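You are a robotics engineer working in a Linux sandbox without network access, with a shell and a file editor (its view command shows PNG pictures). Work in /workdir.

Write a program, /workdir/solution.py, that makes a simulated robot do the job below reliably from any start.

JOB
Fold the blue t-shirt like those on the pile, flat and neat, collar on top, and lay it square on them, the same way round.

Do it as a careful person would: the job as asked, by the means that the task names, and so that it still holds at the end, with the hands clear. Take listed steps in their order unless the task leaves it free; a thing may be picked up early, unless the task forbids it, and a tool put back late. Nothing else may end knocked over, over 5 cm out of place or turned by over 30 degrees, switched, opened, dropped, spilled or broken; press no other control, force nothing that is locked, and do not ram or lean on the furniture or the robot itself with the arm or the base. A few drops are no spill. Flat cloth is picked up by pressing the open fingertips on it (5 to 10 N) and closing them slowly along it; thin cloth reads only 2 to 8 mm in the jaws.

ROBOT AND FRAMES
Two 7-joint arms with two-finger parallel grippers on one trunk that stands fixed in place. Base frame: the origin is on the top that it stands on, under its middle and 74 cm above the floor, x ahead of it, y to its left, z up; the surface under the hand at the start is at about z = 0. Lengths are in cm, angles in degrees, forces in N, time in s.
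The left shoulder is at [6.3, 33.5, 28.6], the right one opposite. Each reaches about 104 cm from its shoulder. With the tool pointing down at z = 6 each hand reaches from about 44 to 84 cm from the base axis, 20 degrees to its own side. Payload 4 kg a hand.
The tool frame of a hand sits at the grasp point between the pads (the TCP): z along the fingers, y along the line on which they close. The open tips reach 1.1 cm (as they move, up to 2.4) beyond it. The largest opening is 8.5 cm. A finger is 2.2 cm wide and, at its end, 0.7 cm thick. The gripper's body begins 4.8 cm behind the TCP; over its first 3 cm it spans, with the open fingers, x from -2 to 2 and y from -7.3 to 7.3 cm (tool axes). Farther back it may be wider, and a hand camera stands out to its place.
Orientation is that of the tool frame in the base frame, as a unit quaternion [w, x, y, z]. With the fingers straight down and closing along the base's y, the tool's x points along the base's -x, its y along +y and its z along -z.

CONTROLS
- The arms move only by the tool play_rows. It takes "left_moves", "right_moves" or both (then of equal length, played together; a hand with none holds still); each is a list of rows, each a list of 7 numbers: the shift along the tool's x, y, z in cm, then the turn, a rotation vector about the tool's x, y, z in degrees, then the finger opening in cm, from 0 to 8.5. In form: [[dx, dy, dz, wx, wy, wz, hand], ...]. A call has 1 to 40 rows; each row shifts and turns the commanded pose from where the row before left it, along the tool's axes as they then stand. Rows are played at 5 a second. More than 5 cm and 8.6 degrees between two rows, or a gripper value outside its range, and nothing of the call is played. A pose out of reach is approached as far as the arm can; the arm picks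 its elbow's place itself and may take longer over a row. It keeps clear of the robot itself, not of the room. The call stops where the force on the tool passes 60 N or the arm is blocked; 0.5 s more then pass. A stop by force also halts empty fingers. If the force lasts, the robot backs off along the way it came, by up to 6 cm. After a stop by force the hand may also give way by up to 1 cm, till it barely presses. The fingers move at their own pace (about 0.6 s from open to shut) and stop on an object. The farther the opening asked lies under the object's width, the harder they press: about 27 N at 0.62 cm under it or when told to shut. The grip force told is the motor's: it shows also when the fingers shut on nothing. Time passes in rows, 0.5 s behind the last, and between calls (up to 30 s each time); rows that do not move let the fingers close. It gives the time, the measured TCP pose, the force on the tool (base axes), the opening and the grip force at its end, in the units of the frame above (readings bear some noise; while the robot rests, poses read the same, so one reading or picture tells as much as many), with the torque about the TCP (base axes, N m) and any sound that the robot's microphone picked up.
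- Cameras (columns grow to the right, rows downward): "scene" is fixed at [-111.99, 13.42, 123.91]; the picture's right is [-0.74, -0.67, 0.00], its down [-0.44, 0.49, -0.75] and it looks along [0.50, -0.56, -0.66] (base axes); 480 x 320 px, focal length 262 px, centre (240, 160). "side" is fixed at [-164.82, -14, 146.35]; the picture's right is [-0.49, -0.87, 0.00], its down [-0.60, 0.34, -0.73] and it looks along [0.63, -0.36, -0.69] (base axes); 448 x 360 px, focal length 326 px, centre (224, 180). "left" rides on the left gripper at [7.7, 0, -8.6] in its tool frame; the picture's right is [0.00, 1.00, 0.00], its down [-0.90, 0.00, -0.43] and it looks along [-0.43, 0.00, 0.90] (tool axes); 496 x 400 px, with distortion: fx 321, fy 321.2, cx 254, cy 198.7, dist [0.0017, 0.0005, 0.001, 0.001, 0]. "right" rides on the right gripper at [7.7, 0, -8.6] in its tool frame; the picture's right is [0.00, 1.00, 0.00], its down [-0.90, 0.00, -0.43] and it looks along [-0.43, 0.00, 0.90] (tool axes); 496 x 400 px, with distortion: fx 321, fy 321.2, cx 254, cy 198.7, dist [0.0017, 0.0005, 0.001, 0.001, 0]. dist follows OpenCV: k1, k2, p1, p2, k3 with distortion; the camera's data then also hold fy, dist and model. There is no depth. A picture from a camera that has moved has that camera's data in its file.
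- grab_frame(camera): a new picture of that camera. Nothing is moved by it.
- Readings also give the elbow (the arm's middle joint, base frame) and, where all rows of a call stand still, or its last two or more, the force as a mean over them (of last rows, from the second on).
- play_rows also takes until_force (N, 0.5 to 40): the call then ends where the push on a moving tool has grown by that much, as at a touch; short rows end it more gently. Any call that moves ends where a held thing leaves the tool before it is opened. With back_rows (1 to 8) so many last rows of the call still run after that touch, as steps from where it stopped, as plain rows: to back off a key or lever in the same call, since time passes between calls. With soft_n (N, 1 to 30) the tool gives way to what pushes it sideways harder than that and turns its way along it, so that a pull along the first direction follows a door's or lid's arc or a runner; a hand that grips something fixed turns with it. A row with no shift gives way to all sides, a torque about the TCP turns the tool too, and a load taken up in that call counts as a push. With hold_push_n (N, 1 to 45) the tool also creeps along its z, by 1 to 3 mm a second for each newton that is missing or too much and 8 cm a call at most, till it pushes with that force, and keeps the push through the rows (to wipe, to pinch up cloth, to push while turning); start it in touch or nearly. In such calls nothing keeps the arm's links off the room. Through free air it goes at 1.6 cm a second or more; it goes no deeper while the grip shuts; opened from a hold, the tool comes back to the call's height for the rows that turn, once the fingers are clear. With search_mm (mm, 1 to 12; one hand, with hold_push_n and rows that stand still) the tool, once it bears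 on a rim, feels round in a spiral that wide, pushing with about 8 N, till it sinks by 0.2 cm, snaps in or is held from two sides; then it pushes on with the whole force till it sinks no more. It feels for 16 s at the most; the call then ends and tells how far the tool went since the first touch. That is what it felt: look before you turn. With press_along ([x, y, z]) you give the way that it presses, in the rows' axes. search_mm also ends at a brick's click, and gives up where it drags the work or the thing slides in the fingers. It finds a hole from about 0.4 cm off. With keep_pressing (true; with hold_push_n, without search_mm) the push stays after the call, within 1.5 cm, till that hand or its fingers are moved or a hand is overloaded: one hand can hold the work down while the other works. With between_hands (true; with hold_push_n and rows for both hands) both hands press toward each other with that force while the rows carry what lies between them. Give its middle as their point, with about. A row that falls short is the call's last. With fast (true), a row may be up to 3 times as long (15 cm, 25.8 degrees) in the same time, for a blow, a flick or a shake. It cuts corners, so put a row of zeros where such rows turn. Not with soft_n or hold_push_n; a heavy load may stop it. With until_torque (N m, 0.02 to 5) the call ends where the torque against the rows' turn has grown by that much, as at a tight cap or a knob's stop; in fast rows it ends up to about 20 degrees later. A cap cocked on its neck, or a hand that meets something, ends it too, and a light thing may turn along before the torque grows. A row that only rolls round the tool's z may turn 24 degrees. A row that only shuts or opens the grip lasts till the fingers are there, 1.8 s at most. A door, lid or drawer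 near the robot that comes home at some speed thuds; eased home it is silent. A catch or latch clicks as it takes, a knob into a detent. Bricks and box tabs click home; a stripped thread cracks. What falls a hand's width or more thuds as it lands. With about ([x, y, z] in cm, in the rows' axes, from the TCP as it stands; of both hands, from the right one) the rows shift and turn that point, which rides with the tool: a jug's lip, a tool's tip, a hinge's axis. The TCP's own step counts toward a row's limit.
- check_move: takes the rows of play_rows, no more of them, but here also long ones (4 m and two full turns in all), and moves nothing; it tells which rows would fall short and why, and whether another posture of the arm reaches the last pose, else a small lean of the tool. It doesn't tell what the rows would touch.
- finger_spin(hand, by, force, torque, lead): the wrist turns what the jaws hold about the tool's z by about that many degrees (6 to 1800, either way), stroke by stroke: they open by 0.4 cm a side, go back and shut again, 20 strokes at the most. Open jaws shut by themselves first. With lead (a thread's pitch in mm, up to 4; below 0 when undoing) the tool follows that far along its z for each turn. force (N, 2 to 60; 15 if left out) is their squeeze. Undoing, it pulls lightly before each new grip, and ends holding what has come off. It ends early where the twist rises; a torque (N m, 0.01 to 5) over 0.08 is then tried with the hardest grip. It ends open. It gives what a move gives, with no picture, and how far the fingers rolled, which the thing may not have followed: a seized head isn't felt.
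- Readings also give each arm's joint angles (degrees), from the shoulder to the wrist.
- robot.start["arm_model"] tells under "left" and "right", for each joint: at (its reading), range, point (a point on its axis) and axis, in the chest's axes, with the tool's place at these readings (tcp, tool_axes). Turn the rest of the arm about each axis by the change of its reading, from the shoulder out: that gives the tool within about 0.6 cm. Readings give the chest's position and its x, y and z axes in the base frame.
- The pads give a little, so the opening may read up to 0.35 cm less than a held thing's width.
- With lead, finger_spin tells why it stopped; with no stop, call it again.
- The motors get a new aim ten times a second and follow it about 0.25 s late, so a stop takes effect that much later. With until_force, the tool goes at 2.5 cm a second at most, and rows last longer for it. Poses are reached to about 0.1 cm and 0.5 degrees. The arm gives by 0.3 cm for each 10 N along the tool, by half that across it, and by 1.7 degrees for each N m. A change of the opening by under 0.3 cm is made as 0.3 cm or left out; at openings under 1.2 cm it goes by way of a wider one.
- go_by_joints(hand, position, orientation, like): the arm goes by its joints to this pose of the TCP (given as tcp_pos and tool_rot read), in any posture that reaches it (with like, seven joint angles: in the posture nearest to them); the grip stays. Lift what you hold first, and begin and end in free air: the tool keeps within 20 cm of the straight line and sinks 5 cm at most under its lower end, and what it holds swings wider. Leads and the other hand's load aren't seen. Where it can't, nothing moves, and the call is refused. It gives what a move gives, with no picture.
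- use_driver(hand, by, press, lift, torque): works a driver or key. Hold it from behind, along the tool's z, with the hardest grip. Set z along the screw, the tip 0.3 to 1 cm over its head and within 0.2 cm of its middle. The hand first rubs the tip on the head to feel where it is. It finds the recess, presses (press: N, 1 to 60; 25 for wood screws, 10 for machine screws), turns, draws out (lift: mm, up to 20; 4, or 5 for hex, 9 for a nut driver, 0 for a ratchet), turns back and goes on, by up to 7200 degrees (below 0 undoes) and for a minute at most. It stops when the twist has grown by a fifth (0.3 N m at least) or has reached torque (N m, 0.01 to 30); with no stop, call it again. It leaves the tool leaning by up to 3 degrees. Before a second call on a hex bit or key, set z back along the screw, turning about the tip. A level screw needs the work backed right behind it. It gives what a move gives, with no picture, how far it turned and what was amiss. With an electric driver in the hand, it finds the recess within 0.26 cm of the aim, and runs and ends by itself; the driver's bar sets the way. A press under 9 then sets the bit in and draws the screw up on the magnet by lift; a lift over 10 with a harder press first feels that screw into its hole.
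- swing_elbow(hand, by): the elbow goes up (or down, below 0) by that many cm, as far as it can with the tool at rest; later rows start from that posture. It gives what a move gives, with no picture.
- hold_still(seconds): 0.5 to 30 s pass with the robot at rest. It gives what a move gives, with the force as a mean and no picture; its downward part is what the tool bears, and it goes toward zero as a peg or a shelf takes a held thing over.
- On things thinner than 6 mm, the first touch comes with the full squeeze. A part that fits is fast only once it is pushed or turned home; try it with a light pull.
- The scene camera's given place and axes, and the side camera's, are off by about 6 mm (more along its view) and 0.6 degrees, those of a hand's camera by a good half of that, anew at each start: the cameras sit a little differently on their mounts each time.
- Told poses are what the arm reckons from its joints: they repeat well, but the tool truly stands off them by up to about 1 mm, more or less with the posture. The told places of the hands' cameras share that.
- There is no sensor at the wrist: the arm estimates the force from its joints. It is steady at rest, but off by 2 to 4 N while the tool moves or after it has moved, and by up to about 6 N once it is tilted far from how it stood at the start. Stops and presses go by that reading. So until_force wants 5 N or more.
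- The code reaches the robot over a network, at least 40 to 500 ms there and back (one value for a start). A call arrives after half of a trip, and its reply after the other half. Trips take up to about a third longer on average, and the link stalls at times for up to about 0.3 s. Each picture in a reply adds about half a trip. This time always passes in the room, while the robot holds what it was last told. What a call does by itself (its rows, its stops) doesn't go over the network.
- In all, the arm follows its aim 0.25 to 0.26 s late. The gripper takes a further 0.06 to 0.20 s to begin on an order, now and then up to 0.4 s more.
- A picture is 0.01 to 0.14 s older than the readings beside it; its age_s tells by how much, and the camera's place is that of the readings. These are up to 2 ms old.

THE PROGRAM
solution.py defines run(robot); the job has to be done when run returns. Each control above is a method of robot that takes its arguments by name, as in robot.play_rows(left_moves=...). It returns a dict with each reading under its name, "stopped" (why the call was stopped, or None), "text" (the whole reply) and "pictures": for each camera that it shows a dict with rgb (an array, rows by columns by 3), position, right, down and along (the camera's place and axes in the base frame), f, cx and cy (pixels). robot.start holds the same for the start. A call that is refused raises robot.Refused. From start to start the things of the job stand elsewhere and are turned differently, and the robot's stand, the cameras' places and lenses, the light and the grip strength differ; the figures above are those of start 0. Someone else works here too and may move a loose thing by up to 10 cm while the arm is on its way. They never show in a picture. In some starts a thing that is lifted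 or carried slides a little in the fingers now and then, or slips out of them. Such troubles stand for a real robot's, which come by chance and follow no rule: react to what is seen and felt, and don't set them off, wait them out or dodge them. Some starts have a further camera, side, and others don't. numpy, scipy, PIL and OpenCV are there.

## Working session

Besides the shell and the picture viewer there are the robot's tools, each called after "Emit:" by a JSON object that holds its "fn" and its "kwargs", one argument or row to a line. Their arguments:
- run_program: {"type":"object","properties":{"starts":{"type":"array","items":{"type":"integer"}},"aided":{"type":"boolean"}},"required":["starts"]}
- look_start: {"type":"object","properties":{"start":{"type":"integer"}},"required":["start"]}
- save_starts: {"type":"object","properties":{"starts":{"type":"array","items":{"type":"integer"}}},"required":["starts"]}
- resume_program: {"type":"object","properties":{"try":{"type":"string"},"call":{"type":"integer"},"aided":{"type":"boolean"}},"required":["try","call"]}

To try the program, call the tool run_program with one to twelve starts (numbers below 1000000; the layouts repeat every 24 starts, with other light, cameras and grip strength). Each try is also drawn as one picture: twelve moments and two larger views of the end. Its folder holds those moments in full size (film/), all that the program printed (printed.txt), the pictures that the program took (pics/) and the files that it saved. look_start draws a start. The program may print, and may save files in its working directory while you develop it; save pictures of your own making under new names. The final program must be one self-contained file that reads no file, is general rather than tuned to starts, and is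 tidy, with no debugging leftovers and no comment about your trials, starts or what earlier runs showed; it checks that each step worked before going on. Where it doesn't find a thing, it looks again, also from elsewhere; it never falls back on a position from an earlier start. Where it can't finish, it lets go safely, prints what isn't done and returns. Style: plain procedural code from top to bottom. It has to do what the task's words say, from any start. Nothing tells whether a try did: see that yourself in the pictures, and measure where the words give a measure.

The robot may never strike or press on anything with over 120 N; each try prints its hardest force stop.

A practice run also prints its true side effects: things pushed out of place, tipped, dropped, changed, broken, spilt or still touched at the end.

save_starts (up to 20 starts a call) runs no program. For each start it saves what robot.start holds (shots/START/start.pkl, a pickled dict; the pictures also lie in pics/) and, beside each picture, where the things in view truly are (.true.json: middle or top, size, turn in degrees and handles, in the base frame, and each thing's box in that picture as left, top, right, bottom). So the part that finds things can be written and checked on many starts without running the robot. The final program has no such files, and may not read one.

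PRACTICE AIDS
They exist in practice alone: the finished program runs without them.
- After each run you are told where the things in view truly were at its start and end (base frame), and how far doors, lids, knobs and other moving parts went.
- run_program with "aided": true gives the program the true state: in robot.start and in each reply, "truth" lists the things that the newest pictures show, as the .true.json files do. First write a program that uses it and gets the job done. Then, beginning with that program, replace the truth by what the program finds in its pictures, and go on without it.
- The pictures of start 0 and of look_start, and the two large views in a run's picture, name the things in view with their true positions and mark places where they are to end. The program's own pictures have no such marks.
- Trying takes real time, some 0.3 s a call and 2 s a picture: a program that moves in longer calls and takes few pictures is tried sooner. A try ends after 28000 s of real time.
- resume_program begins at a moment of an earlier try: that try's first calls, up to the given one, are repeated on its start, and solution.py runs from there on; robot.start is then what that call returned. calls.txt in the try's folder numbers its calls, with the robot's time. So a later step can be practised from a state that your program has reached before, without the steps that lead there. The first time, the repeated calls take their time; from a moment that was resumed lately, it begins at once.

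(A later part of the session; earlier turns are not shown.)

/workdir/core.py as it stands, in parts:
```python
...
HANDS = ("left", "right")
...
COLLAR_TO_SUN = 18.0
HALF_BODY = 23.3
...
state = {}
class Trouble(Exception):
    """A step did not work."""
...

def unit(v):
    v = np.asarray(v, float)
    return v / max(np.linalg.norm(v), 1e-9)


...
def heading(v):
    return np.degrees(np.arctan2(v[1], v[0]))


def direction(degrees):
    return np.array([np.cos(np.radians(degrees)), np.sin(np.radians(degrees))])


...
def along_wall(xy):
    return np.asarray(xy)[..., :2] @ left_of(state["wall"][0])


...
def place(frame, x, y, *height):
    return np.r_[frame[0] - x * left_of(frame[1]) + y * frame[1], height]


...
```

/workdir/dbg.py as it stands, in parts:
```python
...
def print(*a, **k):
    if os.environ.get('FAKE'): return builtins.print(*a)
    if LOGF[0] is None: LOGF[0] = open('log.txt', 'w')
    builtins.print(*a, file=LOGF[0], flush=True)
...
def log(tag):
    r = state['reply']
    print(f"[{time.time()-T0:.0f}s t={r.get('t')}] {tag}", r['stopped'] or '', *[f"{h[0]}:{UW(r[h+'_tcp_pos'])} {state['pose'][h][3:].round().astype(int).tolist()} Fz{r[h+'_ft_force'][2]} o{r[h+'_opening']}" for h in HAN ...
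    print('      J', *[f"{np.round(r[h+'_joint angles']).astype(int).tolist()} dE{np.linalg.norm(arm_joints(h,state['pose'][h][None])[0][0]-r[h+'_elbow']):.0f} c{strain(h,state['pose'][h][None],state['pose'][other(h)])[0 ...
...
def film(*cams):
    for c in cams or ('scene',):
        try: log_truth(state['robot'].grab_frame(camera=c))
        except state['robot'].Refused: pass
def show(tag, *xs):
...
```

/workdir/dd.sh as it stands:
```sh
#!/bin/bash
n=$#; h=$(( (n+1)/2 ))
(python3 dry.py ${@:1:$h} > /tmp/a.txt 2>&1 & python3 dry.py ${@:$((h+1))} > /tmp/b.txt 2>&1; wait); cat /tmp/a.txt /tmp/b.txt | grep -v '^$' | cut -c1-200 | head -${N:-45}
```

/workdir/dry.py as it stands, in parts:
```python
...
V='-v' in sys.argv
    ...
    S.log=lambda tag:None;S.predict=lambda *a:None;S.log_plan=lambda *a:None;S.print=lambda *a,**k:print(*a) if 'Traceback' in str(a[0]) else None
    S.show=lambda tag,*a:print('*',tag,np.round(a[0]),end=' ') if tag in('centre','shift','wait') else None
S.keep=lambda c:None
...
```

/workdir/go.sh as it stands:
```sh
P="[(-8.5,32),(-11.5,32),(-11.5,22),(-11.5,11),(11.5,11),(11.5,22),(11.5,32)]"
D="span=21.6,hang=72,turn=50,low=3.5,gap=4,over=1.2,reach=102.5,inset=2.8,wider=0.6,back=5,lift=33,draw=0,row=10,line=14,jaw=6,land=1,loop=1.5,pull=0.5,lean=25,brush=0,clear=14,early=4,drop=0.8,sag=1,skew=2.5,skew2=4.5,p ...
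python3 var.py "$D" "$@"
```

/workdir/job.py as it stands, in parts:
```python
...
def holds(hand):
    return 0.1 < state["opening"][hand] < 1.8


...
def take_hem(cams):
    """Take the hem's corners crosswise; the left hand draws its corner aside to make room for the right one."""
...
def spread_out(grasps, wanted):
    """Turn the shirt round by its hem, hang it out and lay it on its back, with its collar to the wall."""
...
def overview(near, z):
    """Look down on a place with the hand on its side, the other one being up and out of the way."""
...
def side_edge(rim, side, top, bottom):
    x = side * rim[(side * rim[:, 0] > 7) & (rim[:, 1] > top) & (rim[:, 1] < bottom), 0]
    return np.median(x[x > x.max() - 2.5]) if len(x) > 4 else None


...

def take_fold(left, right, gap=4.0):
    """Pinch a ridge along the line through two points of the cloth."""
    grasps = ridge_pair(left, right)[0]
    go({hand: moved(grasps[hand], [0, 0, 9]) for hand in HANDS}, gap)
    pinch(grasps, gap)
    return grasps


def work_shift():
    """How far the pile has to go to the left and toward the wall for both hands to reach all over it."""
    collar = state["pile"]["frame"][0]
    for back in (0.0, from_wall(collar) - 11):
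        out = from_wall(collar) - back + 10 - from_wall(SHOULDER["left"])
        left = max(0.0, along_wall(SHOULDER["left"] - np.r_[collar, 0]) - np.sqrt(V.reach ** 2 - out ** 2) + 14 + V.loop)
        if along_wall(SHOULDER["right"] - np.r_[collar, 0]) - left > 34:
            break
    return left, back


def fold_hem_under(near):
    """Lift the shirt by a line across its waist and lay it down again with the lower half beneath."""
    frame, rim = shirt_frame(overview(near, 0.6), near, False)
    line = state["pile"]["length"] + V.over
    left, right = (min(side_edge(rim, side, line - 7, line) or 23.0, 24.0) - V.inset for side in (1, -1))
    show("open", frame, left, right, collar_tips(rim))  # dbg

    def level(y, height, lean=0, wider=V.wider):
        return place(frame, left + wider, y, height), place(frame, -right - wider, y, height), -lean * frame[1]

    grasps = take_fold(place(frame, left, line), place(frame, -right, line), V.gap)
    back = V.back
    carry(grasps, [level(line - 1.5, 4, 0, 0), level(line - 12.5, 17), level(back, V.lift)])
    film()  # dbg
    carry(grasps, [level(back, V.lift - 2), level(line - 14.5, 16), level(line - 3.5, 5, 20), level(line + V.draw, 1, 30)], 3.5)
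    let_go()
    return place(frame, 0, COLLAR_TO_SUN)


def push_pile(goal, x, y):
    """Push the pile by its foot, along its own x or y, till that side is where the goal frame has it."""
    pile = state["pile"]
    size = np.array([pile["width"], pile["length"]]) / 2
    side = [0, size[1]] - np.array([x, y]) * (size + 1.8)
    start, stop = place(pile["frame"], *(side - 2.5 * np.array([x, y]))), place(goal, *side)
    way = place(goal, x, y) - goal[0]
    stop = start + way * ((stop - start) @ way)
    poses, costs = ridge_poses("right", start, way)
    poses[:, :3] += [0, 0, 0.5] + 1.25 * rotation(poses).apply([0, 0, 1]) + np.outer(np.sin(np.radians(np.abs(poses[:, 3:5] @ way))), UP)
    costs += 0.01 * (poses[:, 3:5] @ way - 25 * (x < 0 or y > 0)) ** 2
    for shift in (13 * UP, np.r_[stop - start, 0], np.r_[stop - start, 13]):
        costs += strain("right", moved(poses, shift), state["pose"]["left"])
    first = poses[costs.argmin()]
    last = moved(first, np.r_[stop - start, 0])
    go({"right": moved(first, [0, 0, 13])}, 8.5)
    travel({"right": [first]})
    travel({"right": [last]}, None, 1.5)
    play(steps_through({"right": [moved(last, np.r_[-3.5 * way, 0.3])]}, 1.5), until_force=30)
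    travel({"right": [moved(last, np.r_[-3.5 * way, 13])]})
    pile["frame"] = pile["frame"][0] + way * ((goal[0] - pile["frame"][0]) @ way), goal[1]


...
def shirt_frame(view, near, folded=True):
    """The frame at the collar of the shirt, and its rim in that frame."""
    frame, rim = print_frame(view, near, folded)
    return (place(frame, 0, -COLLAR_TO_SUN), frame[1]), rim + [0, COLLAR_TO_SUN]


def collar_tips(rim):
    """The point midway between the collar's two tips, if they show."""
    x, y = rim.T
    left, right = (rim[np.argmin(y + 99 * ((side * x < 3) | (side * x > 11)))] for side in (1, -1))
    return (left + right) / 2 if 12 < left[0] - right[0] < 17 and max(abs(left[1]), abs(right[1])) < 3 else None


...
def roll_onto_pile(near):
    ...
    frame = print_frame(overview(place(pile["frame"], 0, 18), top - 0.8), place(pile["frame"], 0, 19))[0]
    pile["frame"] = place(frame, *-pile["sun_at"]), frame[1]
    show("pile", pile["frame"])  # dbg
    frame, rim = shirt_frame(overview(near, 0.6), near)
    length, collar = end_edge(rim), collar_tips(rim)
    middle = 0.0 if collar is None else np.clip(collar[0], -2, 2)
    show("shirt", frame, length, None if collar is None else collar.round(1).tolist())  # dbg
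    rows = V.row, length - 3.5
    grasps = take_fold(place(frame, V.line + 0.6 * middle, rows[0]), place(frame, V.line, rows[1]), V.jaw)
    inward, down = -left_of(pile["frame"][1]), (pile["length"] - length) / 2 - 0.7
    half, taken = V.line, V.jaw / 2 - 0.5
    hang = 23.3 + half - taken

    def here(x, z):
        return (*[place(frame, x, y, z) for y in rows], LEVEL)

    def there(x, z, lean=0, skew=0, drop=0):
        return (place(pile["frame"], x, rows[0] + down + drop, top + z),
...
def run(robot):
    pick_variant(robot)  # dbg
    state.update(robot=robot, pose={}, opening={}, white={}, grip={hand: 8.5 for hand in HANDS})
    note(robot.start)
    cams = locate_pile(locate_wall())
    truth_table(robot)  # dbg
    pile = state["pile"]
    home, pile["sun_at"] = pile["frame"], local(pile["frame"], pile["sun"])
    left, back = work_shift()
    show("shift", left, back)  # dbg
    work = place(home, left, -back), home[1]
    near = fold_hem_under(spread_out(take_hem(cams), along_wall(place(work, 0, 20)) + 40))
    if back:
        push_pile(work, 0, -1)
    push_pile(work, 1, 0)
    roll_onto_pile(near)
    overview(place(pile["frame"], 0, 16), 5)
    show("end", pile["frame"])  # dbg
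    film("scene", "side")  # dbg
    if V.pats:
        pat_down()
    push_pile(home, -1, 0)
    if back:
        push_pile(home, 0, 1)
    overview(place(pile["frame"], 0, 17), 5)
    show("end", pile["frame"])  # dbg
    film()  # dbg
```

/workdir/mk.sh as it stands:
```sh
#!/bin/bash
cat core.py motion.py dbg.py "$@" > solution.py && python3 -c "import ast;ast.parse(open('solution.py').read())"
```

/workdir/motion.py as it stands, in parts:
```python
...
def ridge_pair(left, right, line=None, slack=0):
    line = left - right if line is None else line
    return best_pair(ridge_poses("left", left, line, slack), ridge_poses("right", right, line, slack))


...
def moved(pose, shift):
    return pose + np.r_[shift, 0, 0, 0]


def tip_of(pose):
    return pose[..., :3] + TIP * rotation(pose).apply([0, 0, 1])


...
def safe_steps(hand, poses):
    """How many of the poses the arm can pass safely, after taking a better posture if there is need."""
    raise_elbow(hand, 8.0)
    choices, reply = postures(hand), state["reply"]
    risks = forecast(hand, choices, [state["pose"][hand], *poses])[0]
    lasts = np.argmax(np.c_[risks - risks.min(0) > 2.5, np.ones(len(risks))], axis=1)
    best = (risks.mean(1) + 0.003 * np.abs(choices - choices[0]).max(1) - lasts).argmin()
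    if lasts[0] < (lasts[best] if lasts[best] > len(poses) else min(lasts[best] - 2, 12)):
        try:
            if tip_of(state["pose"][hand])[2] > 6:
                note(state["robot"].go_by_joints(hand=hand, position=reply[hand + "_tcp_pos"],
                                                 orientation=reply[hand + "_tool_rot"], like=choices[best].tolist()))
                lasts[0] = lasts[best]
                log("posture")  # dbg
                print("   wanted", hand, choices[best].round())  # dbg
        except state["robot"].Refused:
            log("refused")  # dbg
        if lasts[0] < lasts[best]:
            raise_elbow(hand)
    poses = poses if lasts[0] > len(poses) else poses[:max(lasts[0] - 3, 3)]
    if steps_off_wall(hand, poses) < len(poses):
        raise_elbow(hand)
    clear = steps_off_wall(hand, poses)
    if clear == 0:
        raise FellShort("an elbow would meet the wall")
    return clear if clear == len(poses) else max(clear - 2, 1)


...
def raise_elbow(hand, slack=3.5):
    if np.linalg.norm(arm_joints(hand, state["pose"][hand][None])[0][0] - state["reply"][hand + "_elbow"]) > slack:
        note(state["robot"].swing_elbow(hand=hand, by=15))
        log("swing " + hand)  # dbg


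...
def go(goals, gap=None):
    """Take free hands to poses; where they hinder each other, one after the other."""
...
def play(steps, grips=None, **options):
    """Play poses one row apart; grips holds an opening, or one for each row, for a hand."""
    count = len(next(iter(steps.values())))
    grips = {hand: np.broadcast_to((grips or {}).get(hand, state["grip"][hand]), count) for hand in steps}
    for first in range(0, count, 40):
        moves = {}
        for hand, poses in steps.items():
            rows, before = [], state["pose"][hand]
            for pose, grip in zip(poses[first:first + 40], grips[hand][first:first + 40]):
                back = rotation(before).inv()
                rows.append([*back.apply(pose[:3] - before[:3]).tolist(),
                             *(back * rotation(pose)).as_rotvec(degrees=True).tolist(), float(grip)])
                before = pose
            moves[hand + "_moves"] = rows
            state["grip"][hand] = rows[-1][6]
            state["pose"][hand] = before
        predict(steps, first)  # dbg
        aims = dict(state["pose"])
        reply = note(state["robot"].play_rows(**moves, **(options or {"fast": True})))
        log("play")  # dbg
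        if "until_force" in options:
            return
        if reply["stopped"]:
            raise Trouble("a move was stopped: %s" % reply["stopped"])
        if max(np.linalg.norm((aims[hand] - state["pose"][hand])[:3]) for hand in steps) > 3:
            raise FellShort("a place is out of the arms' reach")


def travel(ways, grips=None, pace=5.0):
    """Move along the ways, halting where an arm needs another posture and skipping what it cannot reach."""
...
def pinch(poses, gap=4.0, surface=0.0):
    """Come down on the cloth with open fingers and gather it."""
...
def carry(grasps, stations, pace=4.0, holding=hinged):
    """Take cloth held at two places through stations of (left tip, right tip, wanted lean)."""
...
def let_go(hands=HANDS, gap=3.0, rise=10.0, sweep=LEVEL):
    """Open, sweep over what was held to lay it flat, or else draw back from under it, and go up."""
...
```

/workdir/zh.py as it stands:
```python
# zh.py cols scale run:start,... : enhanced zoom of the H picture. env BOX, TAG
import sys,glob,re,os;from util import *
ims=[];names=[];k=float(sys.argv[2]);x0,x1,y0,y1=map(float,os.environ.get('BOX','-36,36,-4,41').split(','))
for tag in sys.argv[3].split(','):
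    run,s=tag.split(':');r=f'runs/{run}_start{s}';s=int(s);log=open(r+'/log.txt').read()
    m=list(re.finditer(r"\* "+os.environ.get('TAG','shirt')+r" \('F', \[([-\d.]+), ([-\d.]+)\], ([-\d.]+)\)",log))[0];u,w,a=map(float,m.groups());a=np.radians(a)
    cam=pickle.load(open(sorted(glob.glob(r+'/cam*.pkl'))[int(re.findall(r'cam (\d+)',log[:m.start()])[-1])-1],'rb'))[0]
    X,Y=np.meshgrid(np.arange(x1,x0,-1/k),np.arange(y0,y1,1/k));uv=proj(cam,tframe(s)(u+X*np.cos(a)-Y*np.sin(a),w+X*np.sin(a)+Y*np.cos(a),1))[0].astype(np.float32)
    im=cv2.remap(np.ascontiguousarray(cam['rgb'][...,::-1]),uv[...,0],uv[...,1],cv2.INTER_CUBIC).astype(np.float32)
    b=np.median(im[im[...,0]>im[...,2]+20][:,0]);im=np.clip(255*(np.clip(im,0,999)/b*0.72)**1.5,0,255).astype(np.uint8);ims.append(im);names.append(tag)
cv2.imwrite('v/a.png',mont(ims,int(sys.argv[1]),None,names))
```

View /workdir/runs/037_start9/film.png

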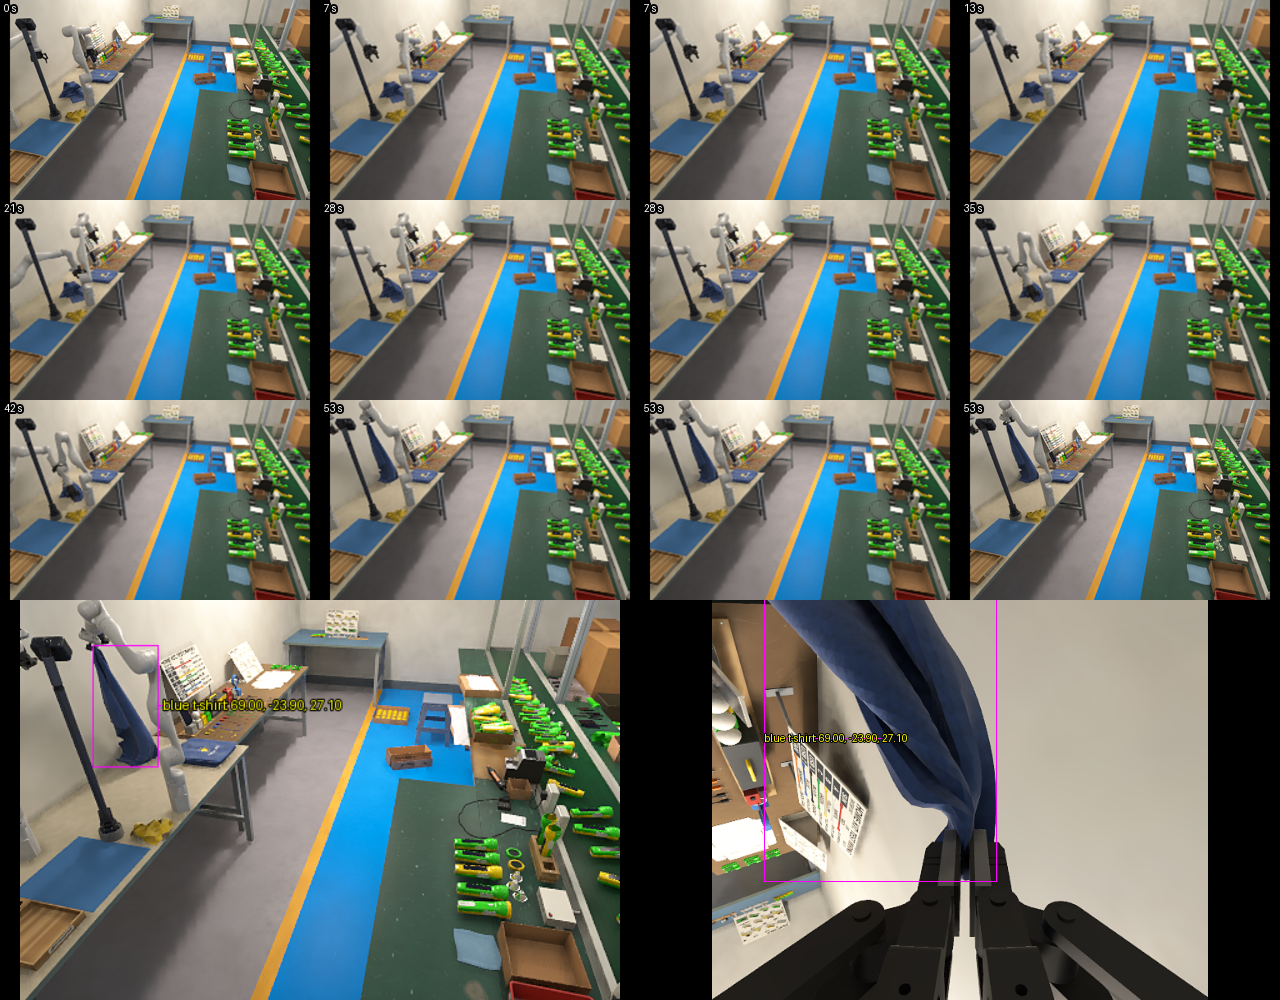

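```bash
cd /workdir && cat > an3.py <<'E'
import sys,glob,re
for run in sys.argv[1:]:
  for r in sorted(glob.glob(f'runs/{run}_start*'),key=lambda r:int(r.split('start')[1])):
    log=open(r+'/log.txt').read();out=r[5:].ljust(12)
    for tag in('open','shirt'):
        i=log.find('* '+tag)
        if i<0: continue
        ls=[l for l in log[i:].split('\n') if l.startswith('[')]
        k=[j for j,l in enumerate(ls) if ' wait ' in l]
        if not k: continue
        os_=[re.findall(r' o([-\d.]+)',l) for l in ls[k[0]:] if 'swing' not in l and 'posture' not in l]
        seq=[]
        for o in os_:
            if float(o[0])>2: break
            if not seq or o!=seq[-1]: seq.append(o)
        out+=' | L '+' '.join(o[0] for o in (seq[0],seq[-1]))+' R '+' '.join(o[1] for o in (seq[0],seq[-1]))
    m=re.search(r"\* shirt \(.*?\) ([\d.]+)",log);t=re.findall(r'top ([\d.]+)',log)
    print(out,m.group(1) if m else '',t[-1] if t else '')
E
python3 an3.py 035 036 037
```

```text
035_start0   | L 0.56 0.36 R 0.72 0.32 | L 0.72 0.59 R 0.68 0.65 33.6 7.9
035_start2   | L 0.4 0.4 R 0.45 0.25 | L 0.6 0.55 R 0.65 0.6 36.04 7.4
035_start3   | L 0.55 0.29 R 0.61 0.32 | L 0.64 0.52 R 0.67 0.64 34.73 8.6
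035_start6   | L 0.81 0.45 R 0.28 0.25 | L 0.76 0.64 R 0.73 0.67 34.83 7.8
035_start11  | L 0.45 0.32 R 0.84 0.38 | L 0.73 0.66 R 0.63 0.63 33.62 8.2
035_start12  | L 0.48 0.48 R 0.52 0.44 | L 0.76 0.6 R 0.8 0.68 35.76 7.7
035_start13  | L 0.29 0.29 R 0.44 0.44 | L 0.84 0.68 R 0.76 0.68 36.46 7.9
035_start14  | L 0.41 0.41 R 0.29 0.24 | L 0.77 0.67 R 0.77 0.67 36.38 8.0
035_start15  | L 0.82 0.35 R 0.51 0.27 | L 0.7 0.43 R 0.7 0.66 35.38 7.4
035_start16  | L 0.52 0.36 R 0.24 0.24 | L 0.68 0.6 R 0.72 0.68 36.31 7.8
035_start18  | L 0.64 0.48 R 0.28 0.28 | L 0.8 0.68 R 0.8 0.72 35.78 8.2
035_start19  | L 0.76 0.37 R 0.39 0.39 | L 0.69 0.6 R 0.71 0.69 32.97 7.8
036_start0   | L 0.56 0.29 R 0.49 0.2 | L 0.59 0.56 R 0.68 0.65 35.02 8.9
036_start2   | L 0.4 0.15 R 0.15 0.15 | L 0.75 0.65 R 0.47 0.47 35.93 9.8
036_start3   | L 0.29 0.29 R 0.52 0.2 | L 0.72 0.64 R 0.52 0.52 35.95 34.0
036_start6   | L 0.67 0.25 R 0.53 0.0  74.0
036_start11  | L 0.17 0.17 R 0.21 0.21 | L 0.66 0.56 R 0.59 0.56 36.5 8.5
036_start12  | L 0.44 0.24 R 0.36 0.2 | L 0.64 0.56 R 0.4 0.36 36.0 8.6
036_start13  | L 0.15 0.08 R 0.21 0.21 | L 0.68 0.55 R 0.4 0.36 35.86 8.8
036_start14  | L 0.12 0.07 R 0.29 0.24 | L 0.6 0.41 R 0.43 0.41 36.37 9.8
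036_start15  | L 0.55 0.27 R 0.2 0.2 | L 0.66 0.62 R 0.74 0.7 36.04 33.8
036_start16   74.2
036_start18  | L 0.2 0.2 R 0.2 0.2 | L 0.64 0.56 R 0.84 0.76 34.3 8.1
036_start19  | L 0.21 0.21 R 0.6 0.21 | L 0.76 0.69 R 0.23 0.23 34.94 8.4
037_start1   | L 0.57 0.27 R 0.63 0.36 | L 0.67 0.63 R 0.63 0.48 36.2 8.1
037_start3   | L 0.43 0.43 R 0.61 0.32 | L 0.64 0.52 R 0.87 0.81 36.24 7.6
037_start4   | L 0.25 0.25 R 0.53 0.2 | L 0.56 0.48 R 0.45 0.45 36.87 7.5
037_start5   | L 0.35 0.35 R 0.32 0.32 | L 0.76 0.68 R 0.68 0.65 35.77 8.4
037_start8   | L 0.36 0.36 R 0.44 0.4 | L 0.76 0.72 R 0.84 0.76 36.15 7.2
037_start9    
037_start10  | L 0.65 0.32 R 0.59 0.41 | L 0.8 0.68 R 0.71 0.65 36.24 7.8
037_start17  | L 0.84 0.36 R 0.32 0.32 | L 0.89 0.65 R 0.72 0.65 35.31 7.7
037_start20  | L 0.59 0.35 R 0.35 0.35 | L 0.81 0.59 R 0.65 0.49 34.77 7.6
037_start21  | L 0.65 0.4 R 0.35 0.35 | L 0.68 0.6 R 0.68 0.65 36.38 8.2
037_start22  | L 0.49 0.43 R 0.2 0.2 | L 0.72 0.65 R 0.72 0.65 35.32 8.8
037_start23  | L 0.85 0.0 R 0.55 0.3  73.1
```

```bash
cd /workdir && python3 - <<'E'
s=open('job.py').read()
a=s.index('def fold_hem_under(');b=s.index('def push_pile(')
s=s[:a]+'''def swung_clear(frame, corner, edge):
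    """A shirt's frame with the fold end swung left: clear of an edge on its right, as far as the mast allows."""
    short = edge + HALF_BODY + 1.5 - along_wall(place(frame, 0, corner[1]))
    for shift in np.arange(min(short, 6.5), 0, -0.5):
        down = direction(heading(frame[1]) - np.degrees((1 - V.slide) * shift / (corner[1] - 3)))
        swung = place(frame, V.slide * shift, 3) - 3 * down, down
        if np.linalg.norm(place(swung, *corner)) > 8.3:
            show("swung", short, shift)  # dbg
            return swung
    return frame


def put_back(grasps):
    """After a slip, lay what is still held where it was taken."""
    holding = [hand for hand in HANDS if holds(hand)]
    travel({hand: [moved(grasps[hand], [0, 0, 1 if hand in holding else 12])] for hand in HANDS}, None, 3.0)
    let_go()


def fold_hem_under(near, edge):
    """Lift the shirt by a line across its waist and lay it down again with the lower half beneath."""
    line = state["pile"]["length"] + V.over
    for attempt in range(3):
        frame, rim = shirt_frame(overview(near, 0.6), near, False)
        left, right = (min(side_edge(rim, side, line - 7, line) or 23.0, 24.0) - V.inset for side in (1, -1))
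        show("open", frame, left, right, collar_tips(rim))  # dbg
        laid = swung_clear(frame, (left + V.wider, line + V.draw), edge)

        def level(axes, y, height, lean=0, wider=V.wider):
            return place(axes, left + wider, y, height), place(axes, -right - wider, y, height), -lean * axes[1]

        grasps = ridge_pair(place(frame, left, line), place(frame, -right, line))[0]
        try:
            take_fold(grasps, V.gap + 0.5 * attempt)
            carry(grasps, [level(frame, line - 1.5, 4, 0, 0), level(frame, line - 12.5, 17),
                           level(frame, V.back + 3.5, V.lift - 3), level(laid, V.back, V.lift)])
        except Slipped:
            put_back(grasps)
            continue
        film()  # dbg
        carry(grasps, [level(laid, V.back, V.lift - 2), level(laid, line - 14.5, 16),
                       level(laid, line - 3.5, 5, 20), level(laid, line + V.draw, 1, 30)], 3.5)
        let_go()
        return place(laid, 0, COLLAR_TO_SUN)
    raise Trouble("the shirt's waist could not be held")


'''+s[b:]
a=s.index('def take_fold(');b=s.index('def work_shift(')
s=s[:a]+'''def take_fold(grasps, gap):
    """Pinch a ridge of the cloth with both hands."""
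    go({hand: moved(grasps[hand], [0, 0, 9]) for hand in HANDS}, gap)
    pinch(grasps, gap)
    if not all(map(holds, HANDS)):
        raise Slipped("the cloth was not caught")


'''+s[b:]
s=s.replace('''    grasps = take_fold(place(frame, V.line + 0.6 * middle, rows[0]), place(frame, V.line, rows[1]), V.jaw)
''','''    grasps = ridge_pair(place(frame, V.line + 0.6 * middle, rows[0]), place(frame, V.line, rows[1]))[0]
    take_fold(grasps, V.jaw)
''')
s=s.replace('''    near = fold_hem_under(spread_out(take_hem(cams), along_wall(place(work, 0, 20)) + 40))''','''    edge = along_wall(place(work, pile["width"] / 2 + 0.8, 8))
    near = fold_hem_under(spread_out(take_hem(cams), edge + 26), edge)''')
open('job.py','w').write(s)
c=open('core.py').read()
c=c.replace('''def unit(v):''','''class Slipped(Trouble):
    """A hand does not hold the cloth."""


def unit(v):''',1)
open('core.py','w').write(c)
m=open('motion.py').read()
m=m.replace('''            raise Trouble("a move was stopped: %s" % reply["stopped"])''','''            raise (Slipped if "left the tool" in reply["stopped"] else Trouble)(reply["stopped"])''')
m=m.replace('''    raise_elbow(hand, 8.0)
    choices''','''    aloft = tip_of(state["pose"][hand])[2] > 6
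    if tip_of(state["pose"][hand])[2] > 25:
        raise_elbow(hand, 8.0)
    choices''').replace('''            if tip_of(state["pose"][hand])[2] > 6:
''','''            if aloft:
''')
open('motion.py','w').write(m)
d=open('dbg.py').read()
d=d.replace("Fz{r[h+'_ft_force'][2]} o","F{np.round(r[h+'_ft_force']).astype(int).tolist()} o")
open('dbg.py','w').write(d)
g=open('go.sh').read()
g=g.replace('reach=102.5','reach=103.3,slide=0').replace('loop=1.5','loop=0.7').replace('skew2=4.5','skew2=5.2').replace('over=1.2','over=1.4')
open('go.sh','w').write(g)
E
G="gap=5,lift=32.5,draw=-0.5"; bash go.sh 2:"$G" 5:"$G" 9:"$G" 23:"$G" 12:"$G,slide=0.4" 18:"$G,slide=0.4" 0:"slide=0.4" 19:"slide=0.4"; sed -i "s/('centre','shift','wait')/('centre','shift','wait','swung')/" dry.py; N=70 ./dd.sh 0 2 4 5 6 9 12 13 18 19 22 23
```

```text
===== 0 B
* shift 12.0 * wait 15 * centre 44.0 * swung 7.0 
 sim t 165 postures 1 cpu 13
===== 2 B
* shift 17.0 * wait 15 * centre 49.0 * swung 7.0 
   !! fold_hem_under>carry {'lwall': 0.9} 
   !! fold_hem_under>carry {'lwall': 0.9} 
 sim t 156 postures 0 cpu 13
===== 4 B
* shift 16.0 * wait 15 * centre 50.0 * swung 6.0 
   !! fold_hem_under>carry {'lwall': 0.5} 
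   !! fold_hem_under>carry {'lwall': 0.5} 
 sim t 161 postures 2 cpu 13
===== 5 B
* shift 17.0 * wait 15 * centre 49.0 
   !! spread_out>carry {'rq6': 4.7} * swung 7.0 
   !! fold_hem_under>carry {'lwall': 0.9} 
   !! fold_hem_under>carry {'lwall': 0.9} 
 sim t 180 postures 1 cpu 14
===== 6 B
* shift 12.0 * wait 15 * centre 45.0 
   !! spread_out>carry {'rq1': 3.7} * swung 6.0 
   !! fold_hem_under>carry {'lwall': 0.5} 
   !! fold_hem_under>carry {'lwall': 0.5} 
   !! roll_onto_pile>overview>go {'rq3': 0.9} 
 sim t 180 postures 4 cpu 14
===== 9 B
* shift 16.0 * wait 15 * centre 50.0 * swung 6.0 
   !! fold_hem_under>carry {'lwall': 0.5} 
   !! fold_hem_under>carry {'lwall': 0.5} 
 sim t 170 postures 1 cpu 14
===== 12 B
* shift 12.0 * wait 30 * centre 44.0 * swung 7.0 
   !! fold_hem_under>carry {'lwall': 0.3} 
   !! fold_hem_under>carry {'lwall': 0.3} 
 sim t 163 postures 1 cpu 13
===== 13 B
* shift 11.0 * wait 30 * centre 44.0 * swung 6.0 
   !! fold_hem_under>take_fold>go {'arms': 1.0} 
   !! fold_hem_under>carry {'lwall': 0.5} 
   !! fold_hem_under>carry {'lwall': 0.5} 
 sim t 166 postures 1 cpu 13
===== 18 B
* shift 11.0 * wait 30 * centre 44.0 
   !! spread_out>carry {'rq1': 2.6} * swung 7.0 
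   !! fold_hem_under>take_fold>pinch {'rq3': 6.5} 
   !! fold_hem_under>carry {'rq3': 6.4} 
   !! fold_hem_under>carry {'lwall': 0.3} 
   !! fold_hem_under>carry {'lwall': 0.3} 
 sim t 170 postures 4 cpu 13
===== 19 B
* shift 10.0 * wait 30 * centre 44.0 * swung 6.0 
 sim t 166 postures 1 cpu 14
===== 22 B
* shift 12.0 * wait 30 * centre 44.0 * swung 7.0 
   !! fold_hem_under>take_fold>go {'arms': 0.7} 
   !! fold_hem_under>carry {'lwall': 0.9} 
   !! fold_hem_under>carry {'lwall': 0.9} 
 sim t 165 postures 1 cpu 14
===== 23 B
* shift 12.0 * wait 30 * centre 44.0 * swung 7.0 
   !! fold_hem_under>carry {'lwall': 0.9} 
   !! fold_hem_under>carry {'lwall': 0.9} 
 sim t 160 postures 1 cpu 14
```

Emit:
{"fn": "run_program", "kwargs": {
  "starts": [0,2,4,5,6,9,12,13,18,19,22,23],
  "aided": true
}}

```text
start 0: the program ran to its end; ended at 185 s after 76 calls; force stops 0; side effects: none; picture: runs/038_start0/film.png
truly, at the start (base frame, cm): blue t-shirt middle [32.8, -20.2, 3.3], its own corners (two of the hem, then the upper outer ends) [[40.0, -40.8, 0.2], [12.1, -16.6, 0.2], [34.7, -7.3, 0.1], [42.3, -17.0, 0.1]], the middle of its top edge [35.7, -17.9, 7.3], 25% lying open; folded blue t-shirt middle [53.4, -58.2, 2.9], turned -44.0 degrees; folded blue t-shirt middle [54.3, -56.6, 0.9], turned -46.0 degrees
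truly, at the end (base frame, cm): blue t-shirt middle [51.2, -60.7, 5.1], its own corners (two of the hem, then the upper outer ends) [[56.6, -49.3, 5.2], [57.8, -54.2, 4.7], [51.3, -53.0, 4.0], [56.8, -57.3, 5.1]], the middle of its top edge [64.8, -46.7, 4.1], 30% lying open; folded blue t-shirt middle [52.4, -58.7, 2.9], turned -43.0 degrees; folded blue t-shirt middle [53.2, -57.0, 0.9], turned -44.0 degrees

start 2: the program ran to its end; ended at 184 s after 79 calls; force stops 0; side effects: none; picture: runs/038_start2/film.png
truly, at the start (base frame, cm): blue t-shirt middle [38.8, -23.8, 3.3], its own corners (two of the hem, then the upper outer ends) [[45.1, -44.6, 0.2], [18.3, -19.2, 0.2], [41.3, -11.0, 0.1], [48.4, -21.0, 0.1]], the middle of its top edge [41.8, -21.6, 7.3], 25% lying open; folded blue t-shirt middle [55.9, -61.8, 2.9], turned -46.0 degrees; folded blue t-shirt middle [56.9, -60.5, 0.9], turned -49.0 degrees
truly, at the end (base frame, cm): blue t-shirt middle [53.4, -63.7, 5.0], its own corners (two of the hem, then the upper outer ends) [[58.1, -52.1, 4.8], [62.3, -57.3, 4.1], [53.1, -58.3, 4.0], [60.5, -61.8, 5.2]], the middle of its top edge [67.4, -50.4, 4.1], 30% lying open; folded blue t-shirt middle [55.2, -62.3, 2.9], turned -46.0 degrees; folded blue t-shirt middle [56.3, -60.9, 0.9], turned -47.0 degrees

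start 4: the program ran to its end; ended at 202 s after 81 calls; force stops 0; side effects: none; picture: runs/038_start4/film.png
truly, at the start (base frame, cm): blue t-shirt middle [40.6, -24.0, 3.3], its own corners (two of the hem, then the upper outer ends) [[46.4, -45.0, 0.2], [20.2, -19.0, 0.2], [43.3, -11.3, 0.1], [50.3, -21.4, 0.1]], the middle of its top edge [43.6, -21.8, 7.3], 25% lying open; folded blue t-shirt middle [57.7, -60.8, 2.9], turned -42.0 degrees; folded blue t-shirt middle [58.3, -59.2, 0.9], turned -45.0 degrees
truly, at the end (base frame, cm): blue t-shirt middle [56.0, -63.5, 5.5], its own corners (two of the hem, then the upper outer ends) [[56.6, -54.7, 6.6], [55.6, -58.5, 4.4], [55.7, -56.1, 4.0], [64.0, -59.7, 5.6]], the middle of its top edge [70.1, -50.8, 4.3], 29% lying open; folded blue t-shirt middle [57.3, -61.8, 2.9], turned -44.0 degrees; folded blue t-shirt middle [58.1, -60.1, 0.9], turned -44.0 degrees

start 5: the program ran to its end; ended at 189 s after 82 calls; force stops 0; side effects: none; picture: runs/038_start5/film.png
truly, at the start (base frame, cm): blue t-shirt middle [36.2, -25.6, 3.3], its own corners (two of the hem, then the upper outer ends) [[36.2, -47.4, 0.2], [17.9, -15.3, 0.2], [42.3, -14.1, 0.1], [46.3, -25.8, 0.1]], the middle of its top edge [39.7, -24.4, 7.3], 25% lying open; folded blue t-shirt middle [56.8, -60.3, 2.9], turned -48.0 degrees; folded blue t-shirt middle [58.0, -59.1, 0.9], turned -50.0 degrees
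truly, at the end (base frame, cm): blue t-shirt middle [55.5, -62.6, 5.0], its own corners (two of the hem, then the upper outer ends) [[59.1, -50.6, 4.5], [64.0, -55.4, 4.8], [56.6, -54.4, 4.0], [62.8, -63.1, 4.8]], the middle of its top edge [68.9, -49.0, 4.1], 30% lying open; folded blue t-shirt middle [56.3, -61.4, 2.9], turned -48.0 degrees; folded blue t-shirt middle [57.7, -60.1, 0.9], turned -49.0 degrees

start 6: the program ran to its end; ended at 168 s after 77 calls; force stops 0; side effects: none; picture: runs/038_start6/film.png
truly, at the start (base frame, cm): blue t-shirt middle [34.7, -17.3, 3.3], its own corners (two of the hem, then the upper outer ends) [[42.3, -37.7, 0.2], [13.9, -14.2, 0.2], [36.3, -4.4, 0.1], [44.1, -13.9, 0.1]], the middle of its top edge [37.5, -14.9, 7.3], 25% lying open; folded blue t-shirt middle [53.4, -58.2, 2.9], turned -44.0 degrees; folded blue t-shirt middle [54.3, -56.6, 0.9], turned -46.0 degrees
truly, at the end (base frame, cm): blue t-shirt middle [51.7, -60.4, 5.0], its own corners (two of the hem, then the upper outer ends) [[57.6, -48.2, 4.6], [59.7, -54.4, 4.5], [52.1, -52.8, 4.0], [59.2, -59.4, 4.9]], the middle of its top edge [64.8, -46.0, 4.1], 30% lying open; folded blue t-shirt middle [52.8, -58.6, 2.9], turned -43.0 degrees; folded blue t-shirt middle [53.7, -56.9, 0.9], turned -44.0 degrees

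start 9: the program ran to its end; ended at 173 s after 73 calls; force stops 0; side effects: none; picture: runs/038_start9/film.png
truly, at the start (base frame, cm): blue t-shirt middle [36.0, -23.1, 3.3], its own corners (two of the hem, then the upper outer ends) [[41.5, -44.2, 0.2], [15.7, -17.7, 0.2], [39.0, -10.4, 0.1], [45.7, -20.7, 0.1]], the middle of its top edge [39.1, -21.0, 7.3], 25% lying open; folded blue t-shirt middle [57.9, -60.2, 2.9], turned -44.0 degrees; folded blue t-shirt middle [58.7, -58.6, 0.9], turned -46.0 degrees
truly, at the end (base frame, cm): blue t-shirt middle [56.6, -62.1, 5.0], its own corners (two of the hem, then the upper outer ends) [[63.4, -48.5, 4.1], [66.2, -55.9, 4.1], [57.1, -54.8, 4.0], [63.6, -61.0, 4.9]], the middle of its top edge [69.6, -48.8, 4.1], 30% lying open; folded blue t-shirt middle [57.4, -60.9, 2.9], turned -44.0 degrees; folded blue t-shirt middle [58.2, -59.4, 0.9], turned -45.0 degrees

start 12: the program ran to its end; ended at 178 s after 77 calls; force stops 0; side effects: none; picture: runs/038_start12/film.png
truly, at the start (base frame, cm): blue t-shirt middle [32.8, -20.7, 3.3], its own corners (two of the hem, then the upper outer ends) [[39.4, -41.4, 0.2], [12.3, -16.4, 0.2], [35.1, -7.8, 0.1], [42.4, -17.7, 0.1]], the middle of its top edge [35.8, -18.4, 7.3], 25% lying open; folded blue t-shirt middle [53.4, -58.2, 2.9], turned -44.0 degrees; folded blue t-shirt middle [54.3, -56.6, 0.9], turned -46.0 degrees
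truly, at the end (base frame, cm): blue t-shirt middle [52.9, -59.9, 5.0], its own corners (two of the hem, then the upper outer ends) [[58.7, -49.8, 5.3], [62.9, -54.4, 4.9], [53.4, -51.9, 4.0], [59.7, -58.5, 5.0]], the middle of its top edge [66.0, -45.4, 4.1], 31% lying open; folded blue t-shirt middle [53.2, -58.5, 2.9], turned -44.0 degrees; folded blue t-shirt middle [54.1, -57.1, 0.9], turned -45.0 degrees

start 13: the program ran to its end; ended at 182 s after 76 calls; force stops 0; side effects: none; picture: runs/038_start13/film.png
truly, at the start (base frame, cm): blue t-shirt middle [33.7, -20.2, 3.3], its own corners (two of the hem, then the upper outer ends) [[38.4, -41.5, 0.2], [13.6, -14.1, 0.2], [37.1, -7.6, 0.1], [43.5, -18.2, 0.1]], the middle of its top edge [36.9, -18.2, 7.3], 25% lying open; folded blue t-shirt middle [57.5, -53.9, 2.9], turned -45.0 degrees; folded blue t-shirt middle [58.5, -52.5, 0.9], turned -48.0 degrees
truly, at the end (base frame, cm): blue t-shirt middle [55.1, -55.3, 5.0], its own corners (two of the hem, then the upper outer ends) [[61.3, -43.3, 4.9], [63.7, -49.8, 4.6], [54.9, -47.5, 4.0], [60.6, -52.0, 4.8]], the middle of its top edge [69.4, -42.0, 4.1], 31% lying open; folded blue t-shirt middle [56.8, -53.9, 2.9], turned -45.0 degrees; folded blue t-shirt middle [58.1, -52.7, 0.9], turned -46.0 degrees

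start 18: the program ran to its end; ended at 171 s after 74 calls; force stops 0; side effects: none; picture: runs/038_start18/film.png
truly, at the start (base frame, cm): blue t-shirt middle [33.8, -20.2, 3.3], its own corners (two of the hem, then the upper outer ends) [[39.6, -41.2, 0.2], [13.4, -15.1, 0.2], [36.6, -7.5, 0.1], [43.5, -17.6, 0.1]], the middle of its top edge [36.9, -18.1, 7.3], 25% lying open; folded blue t-shirt middle [54.4, -56.6, 2.9], turned -45.0 degrees; folded blue t-shirt middle [55.3, -55.1, 0.9], turned -48.0 degrees
truly, at the end (base frame, cm): blue t-shirt middle [52.6, -57.8, 5.1], its own corners (two of the hem, then the upper outer ends) [[53.6, -48.2, 5.1], [62.0, -52.4, 5.1], [53.6, -51.2, 4.0], [60.3, -55.0, 5.2]], the middle of its top edge [62.4, -49.0, 4.1], 28% lying open; folded blue t-shirt middle [53.8, -57.3, 2.9], turned -44.0 degrees; folded blue t-shirt middle [54.8, -55.7, 0.9], turned -46.0 degrees

start 19: the program ran to its end; ended at 184 s after 81 calls; force stops 0; side effects: none; picture: runs/038_start19/film.png
truly, at the start (base frame, cm): blue t-shirt middle [31.8, -23.2, 3.3], its own corners (two of the hem, then the upper outer ends) [[37.6, -44.2, 0.2], [11.5, -18.0, 0.2], [34.7, -10.5, 0.1], [41.6, -20.6, 0.1]], the middle of its top edge [34.9, -21.1, 7.3], 25% lying open; folded blue t-shirt middle [56.0, -54.7, 2.9], turned -45.0 degrees; folded blue t-shirt middle [56.9, -53.3, 0.9], turned -48.0 degrees
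truly, at the end (base frame, cm): blue t-shirt middle [54.9, -56.2, 5.1], its own corners (two of the hem, then the upper outer ends) [[60.2, -42.9, 4.2], [62.7, -48.7, 4.5], [57.2, -47.4, 4.0], [60.8, -54.6, 5.3]], the middle of its top edge [67.6, -42.5, 4.1], 29% lying open; folded blue t-shirt middle [55.4, -55.6, 2.9], turned -45.0 degrees; folded blue t-shirt middle [56.8, -54.2, 0.9], turned -46.0 degrees

start 22: the program ran to its end; ended at 192 s after 75 calls; force stops 0; side effects: none; picture: runs/038_start22/film.png
truly, at the start (base frame, cm): blue t-shirt middle [33.7, -20.2, 3.3], its own corners (two of the hem, then the upper outer ends) [[39.1, -41.3, 0.2], [13.4, -14.8, 0.2], [36.7, -7.5, 0.1], [43.4, -17.8, 0.1]], the middle of its top edge [36.8, -18.1, 7.3], 25% lying open; folded blue t-shirt middle [53.4, -58.2, 2.9], turned -44.0 degrees; folded blue t-shirt middle [54.3, -56.6, 0.9], turned -46.0 degrees
truly, at the end (base frame, cm): blue t-shirt middle [52.0, -59.5, 5.1], its own corners (two of the hem, then the upper outer ends) [[55.4, -47.4, 5.7], [61.3, -52.3, 4.4], [53.7, -50.8, 4.0], [56.8, -57.7, 5.1]], the middle of its top edge [63.3, -45.0, 4.1], 29% lying open; folded blue t-shirt middle [53.4, -59.0, 2.9], turned -43.0 degrees; folded blue t-shirt middle [54.2, -57.4, 0.9], turned -45.0 degrees

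start 23: the program ran to its end; ended at 197 s after 84 calls; force stops 0; side effects: none; picture: runs/038_start23/film.png
truly, at the start (base frame, cm): blue t-shirt middle [33.5, -22.7, 3.3], its own corners (two of the hem, then the upper outer ends) [[36.6, -44.2, 0.2], [13.9, -15.2, 0.2], [37.8, -10.4, 0.1], [43.4, -21.4, 0.1]], the middle of its top edge [36.8, -21.0, 7.3], 25% lying open; folded blue t-shirt middle [53.4, -58.2, 2.9], turned -43.0 degrees; folded blue t-shirt middle [54.2, -56.6, 0.9], turned -45.0 degrees
truly, at the end (base frame, cm): blue t-shirt middle [51.5, -60.3, 5.1], its own corners (two of the hem, then the upper outer ends) [[54.6, -47.4, 4.9], [59.3, -52.4, 4.8], [50.8, -53.0, 4.0], [57.1, -56.9, 5.0]], the middle of its top edge [64.0, -46.1, 4.1], 29% lying open; folded blue t-shirt middle [53.1, -59.4, 2.9], turned -42.0 degrees; folded blue t-shirt middle [53.7, -57.6, 0.9], turned -43.0 degrees
```

```bash
cd /workdir && cp job.py job_038.py; python3 zh.py 4 6 038:0,038:4,038:6,038:13,038:19,038:22,038:2,038:5,038:9,038:12,038:18,038:23; cp v/a.png v/b.png; python3 zm.py 038 6 7.5 0,4,6,13,19,22,2,5,9,12,18,23; python3 an3.py 038; for d in runs/038_start*; do echo -n "${d#runs/} "; grep "swung" $d/log.txt | tr -d '\n'; grep " wait .* 7[23]\.[0-9]\]" $d/log.txt | grep -o "F\[[^]]*\] o[-0-9.]*" | tr '\n' ' '; echo; done
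```

```text
038_start0   | L 0.36 0.36 R 0.65 0.23 | L 0.76 0.65 R 0.68 0.52 36.53 8.4
038_start2   | L 0.33 0.33 R 0.45 0.45 | L 0.8 0.75 R 0.65 0.47 36.47 7.5
038_start4   | L 0.25 0.25 R 0.25 0.25 | L 0.45 0.39 R 0.67 0.64 36.88 9.0
038_start5   | L 0.35 0.35 R 0.35 0.35 | L 0.81 0.73 R 0.73 0.68 36.16 7.4
038_start6   | L 0.84 0.39 R 0.28 0.28 | L 0.76 0.64 R 0.76 0.67 36.45 7.1
038_start9   | L 0.4 0.4 R 0.68 0.64 | L 0.64 0.52 R 0.64 0.6 35.26 7.4
038_start12  | L 0.36 0.4 R 0.44 0.44 | L 0.76 0.6 R 0.68 0.64 36.81 7.7
038_start13  | L 0.25 0.25 R 0.25 0.25 | L 0.68 0.65 R 0.72 0.68 36.84 7.4
038_start18  | L 0.36 0.36 R 0.4 0.44 | L 0.64 0.6 R 0.68 0.64 36.68 7.9
038_start19  | L 0.81 0.39 R 0.85 0.37 | L 0.69 0.6 R 0.71 0.37 35.62 8.9
038_start22  | L 0.4 0.4 R 0.52 0.32 | L 0.79 0.68 R 0.88 0.79 35.86 7.8
038_start23  | L 0.41 0.37 R 0.48 0.48 | L 0.59 0.55 R 0.7 0.63 36.85 7.9
038_start0    * swung 6.05 6.05F[1, 0, 1] o0.36 F[-3, 0, -3] o0.4 
038_start12    * swung 5.13 4.13F[2, -2, 0] o0.28 F[-4, 2, -1] o0.32 
038_start13    * swung 4.42 4.42F[2, -1, -2] o0.29 F[-5, 2, 1] o0.32 
038_start18    * swung 5.64 5.64F[-3, -3, -3] o0.28 F[-2, 0, 0] o0.4 
038_start19    * swung 4.28 4.28F[-1, -1, -2] o0.23 F[0, -1, 0] o0.32 
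038_start2    * swung 4.38 4.38F[0, 0, 0] o0.28 F[-2, 1, 0] o0.2 
038_start22    * swung 6.77 6.5F[2, -3, -3] o0.23 F[-1, 2, 0] o0.29 
038_start23    * swung 5.65 5.65F[0, 1, -1] o0.33 F[-2, 3, -3] o0.33 
038_start4    * swung 5.84 5.84F[3, -3, -3] o0.28 F[-2, 1, -1] o0.31 
038_start5    * swung 5.92 5.92F[3, -1, -1] o0.24 F[1, 1, -2] o0.27 
038_start6    * swung 5.71 5.71F[3, -2, 0] o0.28 F[-2, -1, -2] o0.31 
038_start9    * swung 7.37 6.5F[5, -2, -2] o0.33 F[-3, 2, -3] o0.33 
```

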